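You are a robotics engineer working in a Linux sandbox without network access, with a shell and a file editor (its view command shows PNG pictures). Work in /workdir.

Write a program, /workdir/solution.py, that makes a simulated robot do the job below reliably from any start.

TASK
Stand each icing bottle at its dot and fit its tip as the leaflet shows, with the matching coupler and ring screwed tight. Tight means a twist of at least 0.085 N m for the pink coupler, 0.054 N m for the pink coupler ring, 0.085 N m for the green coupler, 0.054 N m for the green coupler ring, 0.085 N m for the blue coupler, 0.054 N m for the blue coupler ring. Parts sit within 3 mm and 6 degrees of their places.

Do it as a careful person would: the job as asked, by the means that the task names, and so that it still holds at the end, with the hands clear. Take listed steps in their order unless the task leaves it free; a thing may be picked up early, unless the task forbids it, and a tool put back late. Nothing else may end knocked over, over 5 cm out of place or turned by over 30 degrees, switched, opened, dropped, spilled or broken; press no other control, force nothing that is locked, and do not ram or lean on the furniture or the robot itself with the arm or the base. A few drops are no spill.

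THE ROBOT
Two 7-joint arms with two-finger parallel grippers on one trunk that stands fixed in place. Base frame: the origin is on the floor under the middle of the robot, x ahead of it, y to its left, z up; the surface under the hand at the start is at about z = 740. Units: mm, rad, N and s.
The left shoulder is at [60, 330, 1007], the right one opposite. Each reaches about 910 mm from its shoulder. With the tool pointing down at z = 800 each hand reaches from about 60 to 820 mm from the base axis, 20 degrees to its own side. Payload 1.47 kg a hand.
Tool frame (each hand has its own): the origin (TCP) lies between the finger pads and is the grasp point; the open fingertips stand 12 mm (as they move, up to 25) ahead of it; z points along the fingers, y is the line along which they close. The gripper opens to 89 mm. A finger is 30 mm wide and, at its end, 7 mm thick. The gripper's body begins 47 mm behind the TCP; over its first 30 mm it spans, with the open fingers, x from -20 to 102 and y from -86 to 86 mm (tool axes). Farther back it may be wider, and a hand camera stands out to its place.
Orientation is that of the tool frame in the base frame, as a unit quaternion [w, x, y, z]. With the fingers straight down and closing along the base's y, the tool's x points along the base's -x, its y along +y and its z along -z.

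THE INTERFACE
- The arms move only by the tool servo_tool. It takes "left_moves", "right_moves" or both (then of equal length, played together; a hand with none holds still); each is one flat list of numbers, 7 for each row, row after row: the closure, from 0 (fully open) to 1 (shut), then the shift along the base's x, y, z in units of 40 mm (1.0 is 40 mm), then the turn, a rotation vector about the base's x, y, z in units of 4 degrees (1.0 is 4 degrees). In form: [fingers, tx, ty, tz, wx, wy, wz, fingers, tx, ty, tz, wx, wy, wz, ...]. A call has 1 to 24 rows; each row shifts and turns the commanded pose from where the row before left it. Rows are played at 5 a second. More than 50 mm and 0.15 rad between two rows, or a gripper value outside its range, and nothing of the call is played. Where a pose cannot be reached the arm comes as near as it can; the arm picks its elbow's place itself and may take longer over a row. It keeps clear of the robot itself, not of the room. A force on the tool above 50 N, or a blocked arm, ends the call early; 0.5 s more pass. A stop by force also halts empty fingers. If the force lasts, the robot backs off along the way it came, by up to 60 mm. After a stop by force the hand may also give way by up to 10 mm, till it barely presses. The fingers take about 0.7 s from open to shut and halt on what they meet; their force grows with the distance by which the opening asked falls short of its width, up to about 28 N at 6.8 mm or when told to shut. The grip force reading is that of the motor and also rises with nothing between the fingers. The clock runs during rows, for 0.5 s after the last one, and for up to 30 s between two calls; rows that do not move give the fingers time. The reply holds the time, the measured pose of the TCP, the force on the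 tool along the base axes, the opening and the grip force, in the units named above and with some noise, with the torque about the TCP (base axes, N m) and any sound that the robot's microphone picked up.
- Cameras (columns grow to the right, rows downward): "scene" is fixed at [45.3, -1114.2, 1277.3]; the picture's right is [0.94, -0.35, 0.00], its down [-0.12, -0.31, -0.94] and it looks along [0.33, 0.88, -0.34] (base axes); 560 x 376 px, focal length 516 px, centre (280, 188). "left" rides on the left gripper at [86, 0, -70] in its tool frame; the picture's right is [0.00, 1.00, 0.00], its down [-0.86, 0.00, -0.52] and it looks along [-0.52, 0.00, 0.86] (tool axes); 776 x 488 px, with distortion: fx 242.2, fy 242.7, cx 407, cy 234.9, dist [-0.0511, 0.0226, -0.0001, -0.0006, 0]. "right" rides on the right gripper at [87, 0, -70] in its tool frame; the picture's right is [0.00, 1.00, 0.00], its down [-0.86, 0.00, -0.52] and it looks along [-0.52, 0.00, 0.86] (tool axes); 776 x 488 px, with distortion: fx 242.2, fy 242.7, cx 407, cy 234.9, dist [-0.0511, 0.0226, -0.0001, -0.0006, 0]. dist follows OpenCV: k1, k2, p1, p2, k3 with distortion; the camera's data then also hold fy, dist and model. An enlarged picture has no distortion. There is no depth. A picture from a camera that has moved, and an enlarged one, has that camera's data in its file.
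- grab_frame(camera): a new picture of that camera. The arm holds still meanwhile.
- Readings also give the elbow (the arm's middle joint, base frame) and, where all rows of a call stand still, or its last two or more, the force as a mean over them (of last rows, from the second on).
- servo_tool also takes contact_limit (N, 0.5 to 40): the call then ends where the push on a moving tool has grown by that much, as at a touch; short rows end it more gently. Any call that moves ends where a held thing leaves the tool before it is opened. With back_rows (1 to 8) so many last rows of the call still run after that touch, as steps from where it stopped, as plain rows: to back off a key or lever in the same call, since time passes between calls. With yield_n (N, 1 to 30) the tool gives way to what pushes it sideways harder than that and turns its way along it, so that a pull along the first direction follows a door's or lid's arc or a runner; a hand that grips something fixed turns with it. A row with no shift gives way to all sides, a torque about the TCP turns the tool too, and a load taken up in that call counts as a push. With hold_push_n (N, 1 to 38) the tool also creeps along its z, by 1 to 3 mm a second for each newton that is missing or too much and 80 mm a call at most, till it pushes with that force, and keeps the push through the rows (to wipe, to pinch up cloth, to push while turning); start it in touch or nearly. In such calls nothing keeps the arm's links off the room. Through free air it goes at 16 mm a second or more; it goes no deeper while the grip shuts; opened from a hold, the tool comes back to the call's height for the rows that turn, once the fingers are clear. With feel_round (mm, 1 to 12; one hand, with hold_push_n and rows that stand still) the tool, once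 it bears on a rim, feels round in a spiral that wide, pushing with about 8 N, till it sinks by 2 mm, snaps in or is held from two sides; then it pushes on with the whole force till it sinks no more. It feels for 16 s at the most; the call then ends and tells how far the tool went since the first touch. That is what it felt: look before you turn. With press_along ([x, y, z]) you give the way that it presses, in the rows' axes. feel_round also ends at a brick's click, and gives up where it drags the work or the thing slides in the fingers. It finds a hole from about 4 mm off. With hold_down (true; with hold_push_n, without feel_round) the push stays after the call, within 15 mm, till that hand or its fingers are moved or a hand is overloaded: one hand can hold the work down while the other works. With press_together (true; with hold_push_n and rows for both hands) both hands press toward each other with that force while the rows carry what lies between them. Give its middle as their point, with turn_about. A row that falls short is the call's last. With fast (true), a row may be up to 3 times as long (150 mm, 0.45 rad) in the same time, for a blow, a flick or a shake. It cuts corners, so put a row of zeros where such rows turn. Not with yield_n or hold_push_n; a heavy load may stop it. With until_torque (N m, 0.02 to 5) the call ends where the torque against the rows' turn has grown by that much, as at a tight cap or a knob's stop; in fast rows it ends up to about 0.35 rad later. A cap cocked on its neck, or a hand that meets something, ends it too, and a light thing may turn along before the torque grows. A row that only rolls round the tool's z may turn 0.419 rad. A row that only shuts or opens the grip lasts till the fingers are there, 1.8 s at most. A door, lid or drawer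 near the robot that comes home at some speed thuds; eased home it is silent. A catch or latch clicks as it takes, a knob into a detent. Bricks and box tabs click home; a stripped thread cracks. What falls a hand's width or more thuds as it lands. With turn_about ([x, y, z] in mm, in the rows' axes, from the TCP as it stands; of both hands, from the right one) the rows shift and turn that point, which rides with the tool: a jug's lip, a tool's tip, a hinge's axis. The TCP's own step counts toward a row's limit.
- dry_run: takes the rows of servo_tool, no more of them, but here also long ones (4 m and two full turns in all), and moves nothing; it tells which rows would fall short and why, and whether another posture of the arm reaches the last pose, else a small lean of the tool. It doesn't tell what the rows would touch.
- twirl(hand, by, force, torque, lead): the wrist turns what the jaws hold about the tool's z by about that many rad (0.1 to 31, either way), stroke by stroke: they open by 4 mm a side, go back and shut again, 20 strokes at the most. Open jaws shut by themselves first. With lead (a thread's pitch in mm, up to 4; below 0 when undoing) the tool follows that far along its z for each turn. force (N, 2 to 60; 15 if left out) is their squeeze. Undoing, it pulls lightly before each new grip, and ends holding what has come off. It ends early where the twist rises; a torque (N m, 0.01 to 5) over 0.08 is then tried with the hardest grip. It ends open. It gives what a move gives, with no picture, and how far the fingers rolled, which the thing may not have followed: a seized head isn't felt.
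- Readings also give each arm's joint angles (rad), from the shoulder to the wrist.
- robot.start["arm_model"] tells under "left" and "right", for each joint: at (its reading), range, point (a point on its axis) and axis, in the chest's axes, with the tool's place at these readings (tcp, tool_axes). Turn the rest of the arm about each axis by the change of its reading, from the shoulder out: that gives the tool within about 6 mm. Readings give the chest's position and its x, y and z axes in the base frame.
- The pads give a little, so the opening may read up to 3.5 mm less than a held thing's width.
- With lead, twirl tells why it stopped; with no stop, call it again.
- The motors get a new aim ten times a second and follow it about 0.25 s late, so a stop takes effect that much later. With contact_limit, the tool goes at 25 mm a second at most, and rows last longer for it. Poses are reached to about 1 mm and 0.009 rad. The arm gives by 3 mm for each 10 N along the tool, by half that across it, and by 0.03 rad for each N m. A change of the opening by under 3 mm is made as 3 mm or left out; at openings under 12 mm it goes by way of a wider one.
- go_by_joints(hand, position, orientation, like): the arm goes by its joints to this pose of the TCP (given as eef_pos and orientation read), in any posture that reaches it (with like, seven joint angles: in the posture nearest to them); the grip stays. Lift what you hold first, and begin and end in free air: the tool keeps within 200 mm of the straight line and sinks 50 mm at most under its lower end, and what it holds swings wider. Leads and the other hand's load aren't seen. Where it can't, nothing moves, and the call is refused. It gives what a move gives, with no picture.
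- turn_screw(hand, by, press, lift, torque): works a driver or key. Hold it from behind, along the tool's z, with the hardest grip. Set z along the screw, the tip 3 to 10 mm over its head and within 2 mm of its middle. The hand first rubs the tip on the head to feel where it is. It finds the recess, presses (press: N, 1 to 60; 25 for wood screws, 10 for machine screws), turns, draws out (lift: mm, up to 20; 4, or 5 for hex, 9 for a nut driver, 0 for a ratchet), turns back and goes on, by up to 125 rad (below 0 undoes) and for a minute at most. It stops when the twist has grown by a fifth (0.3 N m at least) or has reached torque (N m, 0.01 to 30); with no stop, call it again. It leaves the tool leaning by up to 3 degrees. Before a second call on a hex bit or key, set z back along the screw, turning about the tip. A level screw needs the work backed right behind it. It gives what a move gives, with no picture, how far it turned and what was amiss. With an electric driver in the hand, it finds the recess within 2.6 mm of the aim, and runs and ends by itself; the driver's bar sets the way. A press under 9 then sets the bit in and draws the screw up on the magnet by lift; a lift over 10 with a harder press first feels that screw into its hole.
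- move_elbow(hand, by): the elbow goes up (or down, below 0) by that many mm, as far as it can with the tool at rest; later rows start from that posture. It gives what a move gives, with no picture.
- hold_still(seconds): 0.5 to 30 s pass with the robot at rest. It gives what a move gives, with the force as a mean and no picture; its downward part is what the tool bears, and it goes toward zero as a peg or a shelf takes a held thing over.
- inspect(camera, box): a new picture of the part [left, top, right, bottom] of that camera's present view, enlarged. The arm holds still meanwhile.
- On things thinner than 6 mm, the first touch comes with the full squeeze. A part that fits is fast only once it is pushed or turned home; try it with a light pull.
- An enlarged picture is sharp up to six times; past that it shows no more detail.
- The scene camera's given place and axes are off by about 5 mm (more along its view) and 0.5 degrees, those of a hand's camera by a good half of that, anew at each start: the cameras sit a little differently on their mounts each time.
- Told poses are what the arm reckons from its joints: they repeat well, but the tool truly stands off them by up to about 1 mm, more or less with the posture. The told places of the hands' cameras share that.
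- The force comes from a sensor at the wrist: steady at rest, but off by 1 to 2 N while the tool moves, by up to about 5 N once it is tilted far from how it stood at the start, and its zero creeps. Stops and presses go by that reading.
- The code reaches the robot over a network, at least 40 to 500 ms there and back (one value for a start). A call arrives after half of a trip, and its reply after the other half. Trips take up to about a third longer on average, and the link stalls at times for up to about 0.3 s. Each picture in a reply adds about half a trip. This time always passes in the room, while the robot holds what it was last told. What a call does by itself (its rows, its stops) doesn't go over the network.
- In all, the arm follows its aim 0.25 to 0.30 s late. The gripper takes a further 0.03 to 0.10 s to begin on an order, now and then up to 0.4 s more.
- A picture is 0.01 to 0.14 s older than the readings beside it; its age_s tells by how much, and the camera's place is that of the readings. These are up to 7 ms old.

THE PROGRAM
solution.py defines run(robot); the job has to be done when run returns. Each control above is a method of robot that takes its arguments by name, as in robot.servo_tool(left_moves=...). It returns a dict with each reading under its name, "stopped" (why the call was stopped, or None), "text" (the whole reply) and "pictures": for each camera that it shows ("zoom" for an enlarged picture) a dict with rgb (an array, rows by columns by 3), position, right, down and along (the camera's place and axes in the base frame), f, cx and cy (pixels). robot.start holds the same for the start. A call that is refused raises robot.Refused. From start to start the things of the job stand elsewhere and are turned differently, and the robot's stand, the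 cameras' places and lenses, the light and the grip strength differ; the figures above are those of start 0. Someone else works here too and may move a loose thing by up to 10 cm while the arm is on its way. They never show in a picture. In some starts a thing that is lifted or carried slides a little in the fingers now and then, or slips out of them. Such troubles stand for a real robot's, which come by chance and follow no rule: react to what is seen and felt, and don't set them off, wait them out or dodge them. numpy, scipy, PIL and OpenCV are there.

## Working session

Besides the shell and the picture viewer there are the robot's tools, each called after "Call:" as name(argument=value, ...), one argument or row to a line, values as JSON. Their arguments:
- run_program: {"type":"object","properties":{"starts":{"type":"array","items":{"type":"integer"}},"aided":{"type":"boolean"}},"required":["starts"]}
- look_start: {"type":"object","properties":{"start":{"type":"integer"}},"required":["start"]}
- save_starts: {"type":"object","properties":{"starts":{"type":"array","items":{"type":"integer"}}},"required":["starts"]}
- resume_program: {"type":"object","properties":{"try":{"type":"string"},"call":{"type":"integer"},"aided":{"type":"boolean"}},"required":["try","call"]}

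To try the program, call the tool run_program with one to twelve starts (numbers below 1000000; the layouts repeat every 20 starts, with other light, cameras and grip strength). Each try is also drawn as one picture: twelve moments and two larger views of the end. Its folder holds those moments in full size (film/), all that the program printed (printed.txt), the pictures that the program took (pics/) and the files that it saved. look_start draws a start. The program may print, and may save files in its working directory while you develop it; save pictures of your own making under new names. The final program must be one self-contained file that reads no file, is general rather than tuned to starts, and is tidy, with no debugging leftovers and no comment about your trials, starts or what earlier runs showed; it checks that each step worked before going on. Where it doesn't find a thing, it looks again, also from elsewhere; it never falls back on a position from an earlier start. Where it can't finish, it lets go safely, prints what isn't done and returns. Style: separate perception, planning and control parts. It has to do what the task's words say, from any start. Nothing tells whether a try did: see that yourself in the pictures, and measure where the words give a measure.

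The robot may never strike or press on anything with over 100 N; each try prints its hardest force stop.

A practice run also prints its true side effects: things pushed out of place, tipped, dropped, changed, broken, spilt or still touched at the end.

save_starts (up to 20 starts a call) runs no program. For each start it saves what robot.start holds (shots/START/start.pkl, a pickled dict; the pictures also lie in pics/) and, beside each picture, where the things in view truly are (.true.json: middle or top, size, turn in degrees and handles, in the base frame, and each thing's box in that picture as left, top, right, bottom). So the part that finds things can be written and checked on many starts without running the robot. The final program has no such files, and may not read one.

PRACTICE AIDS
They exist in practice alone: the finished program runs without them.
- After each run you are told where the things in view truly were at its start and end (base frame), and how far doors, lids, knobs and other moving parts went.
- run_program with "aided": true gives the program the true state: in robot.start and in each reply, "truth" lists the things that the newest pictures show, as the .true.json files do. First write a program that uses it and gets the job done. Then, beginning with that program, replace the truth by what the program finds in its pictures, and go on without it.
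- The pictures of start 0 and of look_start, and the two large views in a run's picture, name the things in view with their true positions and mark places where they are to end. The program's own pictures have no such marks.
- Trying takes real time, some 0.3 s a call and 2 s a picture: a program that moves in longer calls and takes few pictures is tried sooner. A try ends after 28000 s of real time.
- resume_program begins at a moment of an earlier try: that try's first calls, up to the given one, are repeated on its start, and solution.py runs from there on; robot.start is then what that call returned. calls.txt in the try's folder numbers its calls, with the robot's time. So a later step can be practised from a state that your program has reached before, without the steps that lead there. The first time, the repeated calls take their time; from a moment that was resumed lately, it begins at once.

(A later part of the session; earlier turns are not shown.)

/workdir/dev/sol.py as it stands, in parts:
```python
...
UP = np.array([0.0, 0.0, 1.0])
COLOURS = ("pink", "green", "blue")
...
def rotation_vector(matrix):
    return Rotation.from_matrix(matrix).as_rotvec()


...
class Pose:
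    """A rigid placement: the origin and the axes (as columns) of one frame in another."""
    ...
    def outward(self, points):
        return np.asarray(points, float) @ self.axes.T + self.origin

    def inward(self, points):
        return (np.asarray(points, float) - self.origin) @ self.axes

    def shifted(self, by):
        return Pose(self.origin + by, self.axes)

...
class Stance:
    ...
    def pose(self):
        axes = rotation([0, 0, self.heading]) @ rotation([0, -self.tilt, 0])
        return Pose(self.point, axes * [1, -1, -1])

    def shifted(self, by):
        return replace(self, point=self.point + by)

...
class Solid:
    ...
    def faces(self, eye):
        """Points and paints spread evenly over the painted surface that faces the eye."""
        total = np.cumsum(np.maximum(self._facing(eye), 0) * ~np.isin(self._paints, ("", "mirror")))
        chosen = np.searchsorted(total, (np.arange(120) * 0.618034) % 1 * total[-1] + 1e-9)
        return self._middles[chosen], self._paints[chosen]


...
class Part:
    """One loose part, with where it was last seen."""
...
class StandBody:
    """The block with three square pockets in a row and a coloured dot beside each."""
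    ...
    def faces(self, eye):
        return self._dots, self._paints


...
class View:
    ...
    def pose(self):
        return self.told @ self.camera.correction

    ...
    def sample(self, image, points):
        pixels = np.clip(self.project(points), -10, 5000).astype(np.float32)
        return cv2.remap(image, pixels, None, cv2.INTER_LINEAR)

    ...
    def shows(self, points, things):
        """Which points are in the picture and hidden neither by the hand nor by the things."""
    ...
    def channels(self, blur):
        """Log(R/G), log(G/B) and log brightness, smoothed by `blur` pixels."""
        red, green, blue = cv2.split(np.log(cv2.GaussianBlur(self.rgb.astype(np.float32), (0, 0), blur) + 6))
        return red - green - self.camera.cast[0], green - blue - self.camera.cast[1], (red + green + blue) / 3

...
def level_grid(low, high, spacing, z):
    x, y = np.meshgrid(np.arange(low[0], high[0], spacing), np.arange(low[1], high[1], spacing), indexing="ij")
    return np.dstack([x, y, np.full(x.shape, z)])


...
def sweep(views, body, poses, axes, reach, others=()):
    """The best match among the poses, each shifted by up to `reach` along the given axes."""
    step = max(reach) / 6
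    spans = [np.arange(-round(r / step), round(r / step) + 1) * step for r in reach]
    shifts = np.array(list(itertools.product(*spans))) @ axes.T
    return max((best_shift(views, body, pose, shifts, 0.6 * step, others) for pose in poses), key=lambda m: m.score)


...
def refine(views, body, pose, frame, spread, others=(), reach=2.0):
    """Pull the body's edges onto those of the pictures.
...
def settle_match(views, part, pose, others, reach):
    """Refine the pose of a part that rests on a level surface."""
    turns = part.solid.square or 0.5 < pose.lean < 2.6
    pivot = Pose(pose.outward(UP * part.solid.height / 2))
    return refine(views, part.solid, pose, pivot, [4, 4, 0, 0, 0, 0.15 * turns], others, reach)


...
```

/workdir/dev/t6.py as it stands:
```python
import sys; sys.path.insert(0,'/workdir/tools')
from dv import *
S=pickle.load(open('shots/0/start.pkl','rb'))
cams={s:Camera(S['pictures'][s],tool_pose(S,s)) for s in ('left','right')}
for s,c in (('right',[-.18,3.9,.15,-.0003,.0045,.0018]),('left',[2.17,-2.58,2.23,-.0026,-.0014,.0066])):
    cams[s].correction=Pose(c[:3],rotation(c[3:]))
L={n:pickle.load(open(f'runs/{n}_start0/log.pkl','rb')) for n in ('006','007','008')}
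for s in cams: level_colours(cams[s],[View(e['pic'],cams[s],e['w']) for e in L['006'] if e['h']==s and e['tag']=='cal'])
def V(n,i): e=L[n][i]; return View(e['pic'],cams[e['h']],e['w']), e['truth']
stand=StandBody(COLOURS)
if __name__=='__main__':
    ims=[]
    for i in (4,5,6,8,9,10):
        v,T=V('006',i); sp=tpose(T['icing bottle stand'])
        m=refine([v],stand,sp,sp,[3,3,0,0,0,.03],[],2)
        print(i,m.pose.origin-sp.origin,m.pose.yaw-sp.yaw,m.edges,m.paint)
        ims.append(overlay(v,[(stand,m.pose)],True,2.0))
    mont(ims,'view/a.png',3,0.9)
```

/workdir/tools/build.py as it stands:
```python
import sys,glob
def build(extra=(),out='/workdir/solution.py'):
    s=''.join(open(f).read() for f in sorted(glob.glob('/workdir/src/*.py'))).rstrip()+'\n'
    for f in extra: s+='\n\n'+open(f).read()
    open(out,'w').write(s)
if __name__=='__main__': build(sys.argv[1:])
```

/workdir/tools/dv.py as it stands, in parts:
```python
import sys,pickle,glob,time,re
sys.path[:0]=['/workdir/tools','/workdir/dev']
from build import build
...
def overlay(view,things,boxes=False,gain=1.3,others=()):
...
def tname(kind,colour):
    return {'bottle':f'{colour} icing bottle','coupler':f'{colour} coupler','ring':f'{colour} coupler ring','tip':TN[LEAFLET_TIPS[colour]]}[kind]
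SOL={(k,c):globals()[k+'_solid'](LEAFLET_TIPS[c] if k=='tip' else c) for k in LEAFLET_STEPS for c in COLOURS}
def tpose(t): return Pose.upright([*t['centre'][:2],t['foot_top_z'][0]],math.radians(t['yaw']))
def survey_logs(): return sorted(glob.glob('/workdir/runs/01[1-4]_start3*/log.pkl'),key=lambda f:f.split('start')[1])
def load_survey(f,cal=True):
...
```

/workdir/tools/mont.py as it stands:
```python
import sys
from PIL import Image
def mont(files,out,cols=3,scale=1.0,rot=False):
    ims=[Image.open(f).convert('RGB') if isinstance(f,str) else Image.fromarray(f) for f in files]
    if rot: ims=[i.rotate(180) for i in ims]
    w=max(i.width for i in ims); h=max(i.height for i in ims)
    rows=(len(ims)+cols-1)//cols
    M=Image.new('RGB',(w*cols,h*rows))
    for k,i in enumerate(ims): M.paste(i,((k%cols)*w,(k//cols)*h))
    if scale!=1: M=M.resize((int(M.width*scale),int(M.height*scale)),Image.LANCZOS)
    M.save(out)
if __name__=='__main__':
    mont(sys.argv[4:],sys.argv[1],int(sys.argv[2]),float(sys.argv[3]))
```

View /workdir/view/a.png

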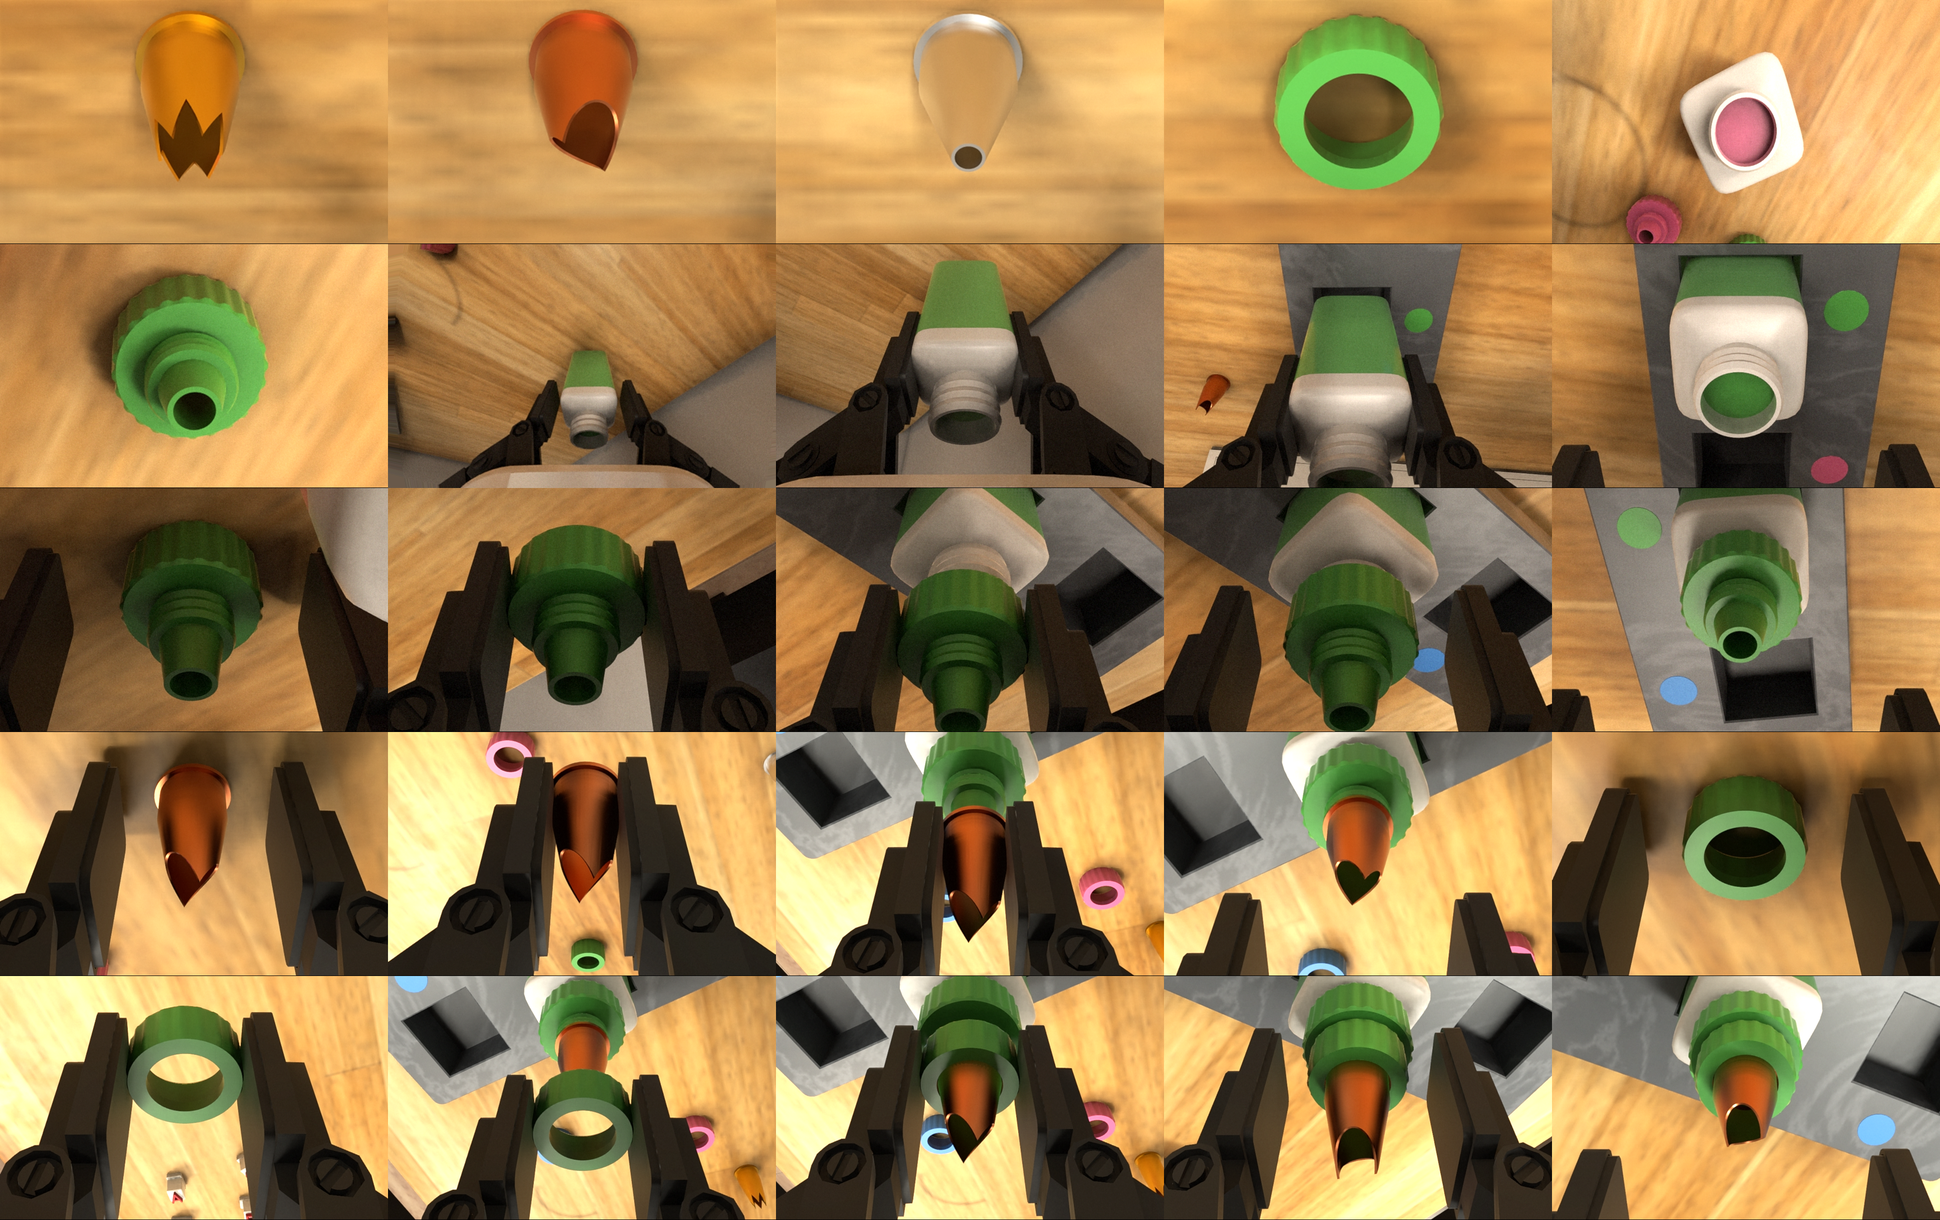

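```bash
cd /workdir; cat > dev/t7.py <<'EOF'
import sys; sys.path.insert(0,'/workdir/dev')
from t6 import *
def tp(T,k,c): return tpose(T[tname(k,c)])
ims=[]; rng=np.random.default_rng(0)
sets=[('006',12,'tip','pink',0),('006',13,'tip','green',0),('006',14,'tip','blue',0),('006',15,'ring','green',0),('006',33,'bottle','pink',0),('006',34,'coupler','green',0),
('007',4,'bottle','green',0),('007',6,'bottle','green',1),('007',8,'bottle','green',1),('007',9,'bottle','green',0),('007',10,'coupler','green',0),('007',11,'coupler','green',1),('007',12,'coupler','green',1),('008',0,'coupler','green',0),
('008',1,'tip','green',0),('008',2,'tip','green',1),('008',3,'tip','green',1),('008',4,'tip','green',0),('008',5,'ring','green',0),('008',6,'ring','green',1),('008',7,'ring','green',1),('008',7,'tip','green',0),('008',7,'coupler','green',0),('008',3,'coupler','green',0),('007',12,'bottle','green',0),('008',10,'ring','green',0),('008',10,'tip','green',0)]
for n,i,k,c,held in sets:
    v,T=V(n,i); P=tp(T,k,c); part=Part(k,c); b=part.solid
    others=[(SOL[kk],tp(T,*kk)) for kk in SOL if kk!=(k,c)]+[(stand,tpose(T['icing bottle stand']))]
    R=[];t0=time.time()
    for j in range(5):
        if held:
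            p0=P.shifted(v.hand.axes@(rng.uniform(-3,3,3)*[1,0,1]))
            fr=Pose(p0.outward(UP*part.kind.grip+UP*8),v.hand.axes)
            m=sweep([v],b,[p0],v.hand.axes,(5,0,5),others)
            m=refine([v],b,m.pose,fr,[3,.3,3,.01,.05,.01],others,1.5)
        else:
            p0=P.shifted(rng.uniform(-3,3,3)*[1,1,0])
            m=sweep([v],b,[p0],np.eye(3),(6,6,0),others)
            m=settle_match([v],part,m.pose,others,1.5)
        R.append([*(v.hand.axes.T@(m.pose.origin-P.origin)),*np.degrees(v.hand.axes.T@rotation_vector(m.pose.axes@P.axes.T)),m.edges,m.paint,m.seen])
    print(n,i,k,c,held,np.mean(R,0),np.std(R,0)[:3],round((time.time()-t0)/5,2))
    ims.append(overlay(v,[(b,m.pose)],False,1.4,others))
mont(ims,'view/a.png',5,0.52)
EOF
python dev/t7.py
```

```text
006 12 tip pink 0 [-0.04  0.76  0.    0.    0.    0.    0.58  0.94  0.91] [0. 0. 0.] 0.06
006 13 tip green 0 [0.26 1.12 0.   0.   0.   0.   0.55 0.74 0.93] [0.   0.01 0.  ] 0.05
006 14 tip blue 0 [-0.31  0.45  0.    0.    0.    0.    0.5   0.96  0.68] [0.05 0.   0.  ] 0.07
006 15 ring green 0 [0.44 1.05 0.   0.   0.   0.   0.72 0.99 1.  ] [0. 0. 0.] 0.06
006 33 bottle pink 0 [-1.61  1.04 -0.01 -0.   -0.    0.29  0.46  0.98  0.98] [0.   0.01 0.  ] 0.06
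006 34 coupler green 0 [-0.8   1.08 -0.    0.    0.    0.    0.6   0.95  0.89] [0.01 0.04 0.  ] 0.07
007 4 bottle green 0 [-0.32  1.05  0.   -0.    0.   -0.66  0.55  0.93  0.91] [0.   0.02 0.  ] 0.06
007 6 bottle green 1 [-2.69  0.57  3.13 -0.24  0.16  0.    0.4   0.88  0.91] [1.79 0.48 1.44] 0.06
007 8 bottle green 1 [-0.06  0.27  3.21 -0.2   1.5   0.15  0.52  0.87  0.92] [0.01 0.01 0.03] 0.06
007 9 bottle green 0 [ 1.7   0.9   0.   -0.   -0.    0.52  0.43  0.96  0.76] [0.37 0.07 0.  ] 0.06
007 10 coupler green 0 [-0.12  1.49 -0.01  0.    0.    0.    0.65  0.91  0.87] [0. 0. 0.] 0.07
007 11 coupler green 1 [-0.93  0.43  1.63 -0.13 -0.03 -0.08  0.66  0.83  0.87] [0.01 0.   0.01] 0.06
007 12 coupler green 1 [-2.25  0.42  1.39  0.24  0.35 -0.08  0.35  0.91  0.86] [2.06 0.23 2.31] 0.06
008 0 coupler green 0 [-1.37  0.11  0.01  0.    0.    0.    0.52  0.79  0.86] [0.   0.01 0.  ] 0.07
008 1 tip green 0 [ 1.12 -0.06  0.    0.    0.    0.    0.55  0.56  0.95] [0. 0. 0.] 0.05
008 2 tip green 1 [-0.14 -0.3  -0.68  0.5   0.57 -0.    0.48  0.67  0.9 ] [0.06 0.01 0.07] 0.04
008 3 tip green 1 [ 0.81 -0.36 -1.4   0.4   1.12 -0.01  0.51  0.64  0.9 ] [0.31 0.04 0.4 ] 0.05
008 4 tip green 0 [ 0.12  0.23 -0.    0.    0.    0.    0.62  0.69  0.92] [0.22 0.01 0.  ] 0.05
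008 5 ring green 0 [ 0.97 -0.16  0.    0.    0.    0.    0.67  0.8   1.  ] [0. 0. 0.] 0.06
008 6 ring green 1 [ 1.41 -0.1  -0.81  0.07  0.26 -0.01  0.73  0.55  0.99] [0.01 0.   0.01] 0.06
008 7 ring green 1 [ 1.22  0.27 -0.39  0.1   0.18  0.    0.71  0.45  0.99] [0.01 0.   0.01] 0.06
008 7 tip green 0 [ 0.13  0.34 -0.    0.    0.    0.    0.63  0.67  0.9 ] [0.26 0.01 0.  ] 0.05
008 7 coupler green 0 [ 0.52 -0.01 -0.    0.    0.    0.    0.53  0.84  0.7 ] [0.01 0.02 0.  ] 0.07
008 3 coupler green 0 [ 0.54 -0.04 -0.    0.    0.    0.    0.4   0.81  0.72] [0.06 0.02 0.  ] 0.07
007 12 bottle green 0 [-2.08  0.73  0.    0.    0.    0.11  0.52  0.97  0.47] [0.01 0.02 0.  ] 0.06
008 10 ring green 0 [-0.54 -0.1  -0.    0.    0.    0.    0.56  0.93  0.9 ] [0. 0. 0.] 0.06
008 10 tip green 0 [-0.62 -0.25 -0.    0.    0.    0.    0.61  0.35  0.76] [0.11 0.01 0.  ] 0.05
```

View /workdir/view/a.png

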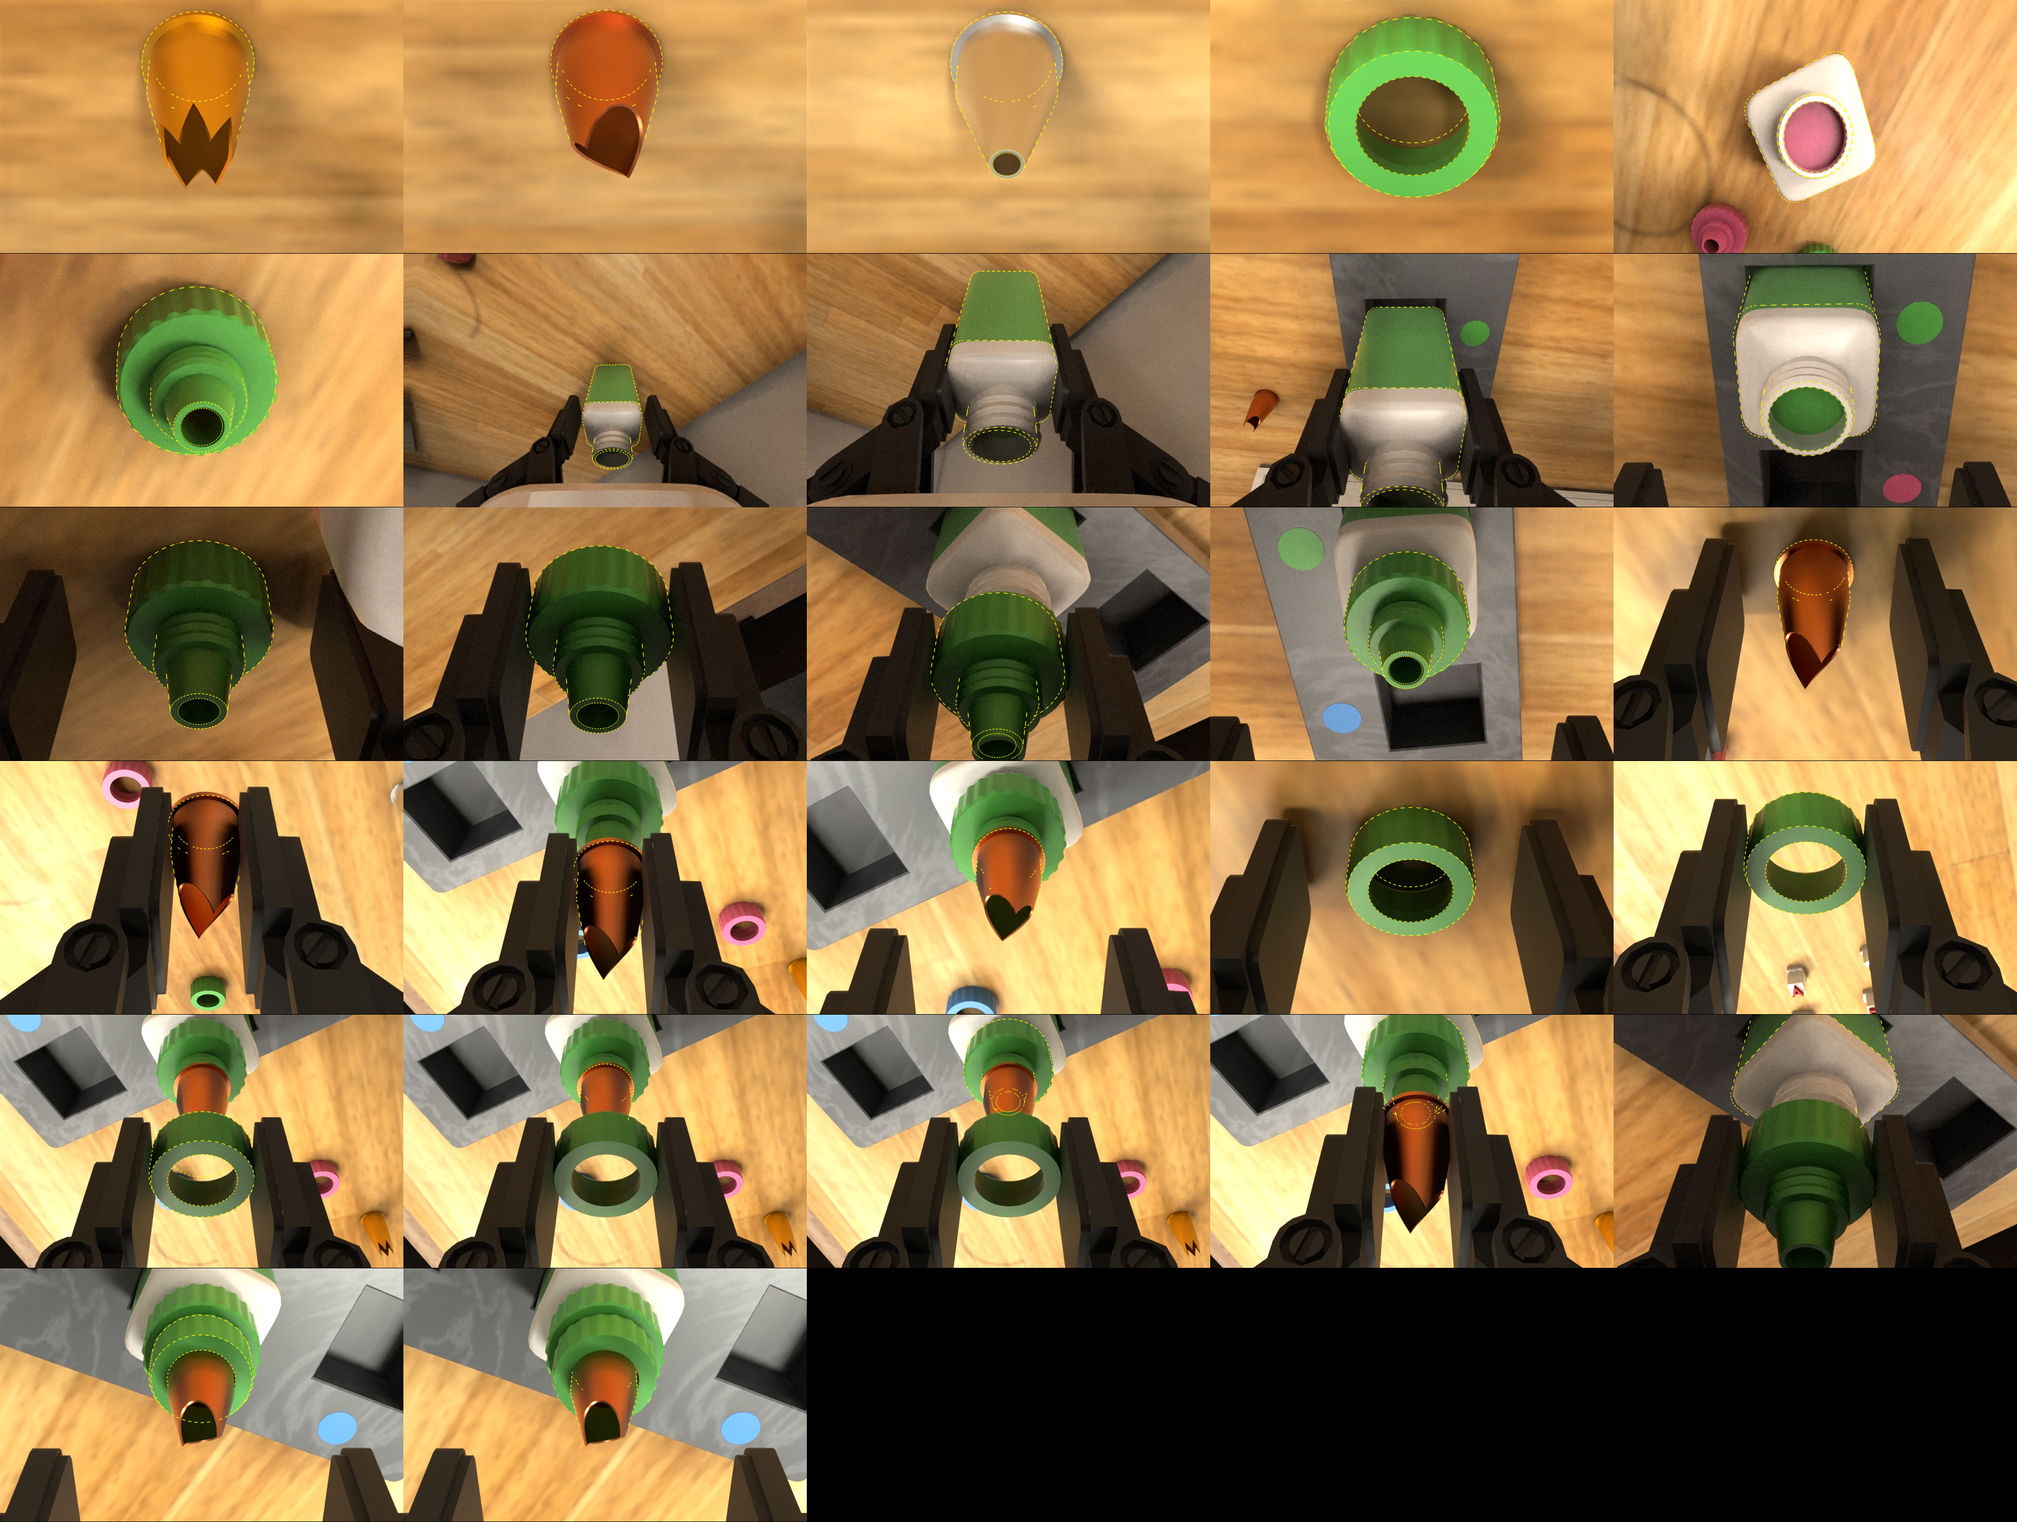

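```bash
cd /workdir; df -h . | tail -1; cat > dev/t8.py <<'EOF'
import sys; sys.path.insert(0,'/workdir/tools')
from dv import *
C={'gold':[], 'copper':[],'blue':[],'pink':[],'green':[]}
for f in survey_logs():
    S,cams,V,T=load_survey(f); sp=tpose(T['icing bottle stand'])
    loc=np.array([sp.inward(tpose(T[tname(*k)]).origin)[:2] for k in SOL])
    print(f[-11:-8],sp.origin[:2],round(math.degrees(sp.yaw)),'maxd',int(np.linalg.norm(loc,axis=1).max()),'steel',loc[8].round(),end=' | ')
    for k,b in SOL.items():
        p=tpose(T[tname(*k)]); name=Part(*k).paint
        if name=='steel': continue
        for v in V['left']+V['right']:
            pts,paints=b.faces(p.inward(v.pose.origin)); pts=p.outward(pts)
            ok=v.shows(pts,[(SOL[q],tpose(T[tname(*q)])) for q in SOL]+[(StandBody(COLOURS),sp)])&(paints==name)
            if ok.sum()>20 and np.linalg.norm(v.pose.origin-p.origin)<380:
                C[name].append(np.column_stack([v.sample(c,pts[ok][None])[0] for c in v.channels(0.8)]))
print()
for n,c in C.items():
    c=np.concatenate(c); print(n,'a',np.percentile(c[:,0],[5,20,50,80,95]),'b',np.percentile(c[:,1],[5,20,50,80,95]),'a-b',np.percentile(c[:,0]-c[:,1],[5,20,50,80,95]),'l',np.percentile(c[:,2],[5,50,95]))
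pickle.dump(C,open('view/paints.pkl','wb'))
im=np.zeros((700,700,3),'u1')
def put(c,col):
    h=np.histogram2d(c[:,1],c[:,0],bins=175,range=[[-1.5,2],[-1.5,2]])[0]; h=cv2.resize(np.log1p(h)/np.log1p(h.max()),(700,700),interpolation=0)
    im[:]=np.maximum(im,(h[...,None]*col).astype('u1'))
W=[]
for f in survey_logs()[::2]:
    S,cams,V,T=load_survey(f)
    for v in V['right']:
        g=level_grid((400,-450),(650,-100),2,740); ok=v.shows(g.reshape(-1,3),[])
        W.append(np.column_stack([v.sample(c,g).ravel()[ok] for c in v.channels(.8)]))
put(np.concatenate(W),(120,120,120))
for n,col in dict(gold=(255,255,0),copper=(255,90,0),blue=(0,80,255),pink=(255,0,255),green=(0,255,0)).items(): put(np.concatenate(C[n]),col)
for t in np.arange(-1,2,.5): cv2.line(im,(int((t+1.5)*200),0),(int((t+1.5)*200),700),(70,70,70) if t else (200,200,200),1); cv2.line(im,(0,int((t+1.5)*200)),(700,int((t+1.5)*200)),(70,70,70) if t else (200,200,200),1)
mont([im[::-1].copy()],'view/a.png',1)
EOF
python dev/t8.py
```

```text
/dev/vda        252G  2.3G   79G   3% /
300 [465.  36.] -171 maxd 491 steel [-159.  276.] | 301 [ 470. -122.] -9 maxd 438 steel [  -9. -110.] | 302 [ 658. -124.] 86 maxd 400 steel [-341.  -12.] | 303 [ 537. -103.] -88 maxd 466 steel [180. -49.] | 304 [534.  84.] 101 maxd 418 steel [-262.   10.] | 305 [564. -32.] -117 maxd 466 steel [116. 159.] | 306 [ 486. -131.] 0 maxd 468 steel [  74. -181.] | 307 [492. -28.] -125 maxd 409 steel [ 72. 219.] | 308 [ 420. -177.] -98 maxd 420 steel [105. 175.] | 309 [ 446. -134.] -120 maxd 385 steel [134. 143.] | 310 [434. -72.] -91 maxd 445 steel [145. 135.] | 311 [443. -61.] 14 maxd 468 steel [  72. -254.] | 312 [561.  18.] -34 maxd 401 steel [ 236. -229.] | 313 [433.  51.] 52 maxd 450 steel [ -13. -282.] | 314 [ 501. -118.] 18 maxd 400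 steel [  22. -264.] | 315 [516.  70.] -90 maxd 435 steel [158.  19.] | 316 [550.  28.] -14 maxd 435 steel [ 132. -169.] | 317 [ 497. -135.] -90 maxd 425 steel [265.  70.] | 318 [497. -83.] -90 maxd 449 steel [311. 141.] | 319 [591.  61.] 97 maxd 472 steel [-236.  -99.] | 
gold a [0.29 0.37 0.47 0.52 0.55] b [0.64 0.83 1.26 1.72 1.88] a-b [-1.34 -1.19 -0.8  -0.47 -0.33] l [3.62 4.02 4.63]
copper a [0.36 0.47 0.65 0.77 0.8 ] b [0.47 0.58 0.82 1.04 1.15] a-b [-0.36 -0.28 -0.18 -0.11 -0.05] l [3.5  3.94 4.59]
blue a [-0.57 -0.44 -0.27 -0.08  0.09] b [-0.43 -0.36 -0.26 -0.1   0.1 ] a-b [-0.16 -0.09 -0.03  0.02  0.05] l [3.87 4.51 5.  ]
pink a [0.39 0.5  0.6  0.72 0.81] b [-0.29 -0.23 -0.15  0.02  0.2 ] a-b [0.24 0.52 0.74 0.93 1.05] l [4.   4.66 5.13]
green a [-0.6  -0.51 -0.36 -0.17  0.03] b [0.4  0.51 0.65 0.77 0.91] a-b [-1.4  -1.26 -0.99 -0.73 -0.51] l [3.66 4.32 4.85]
```

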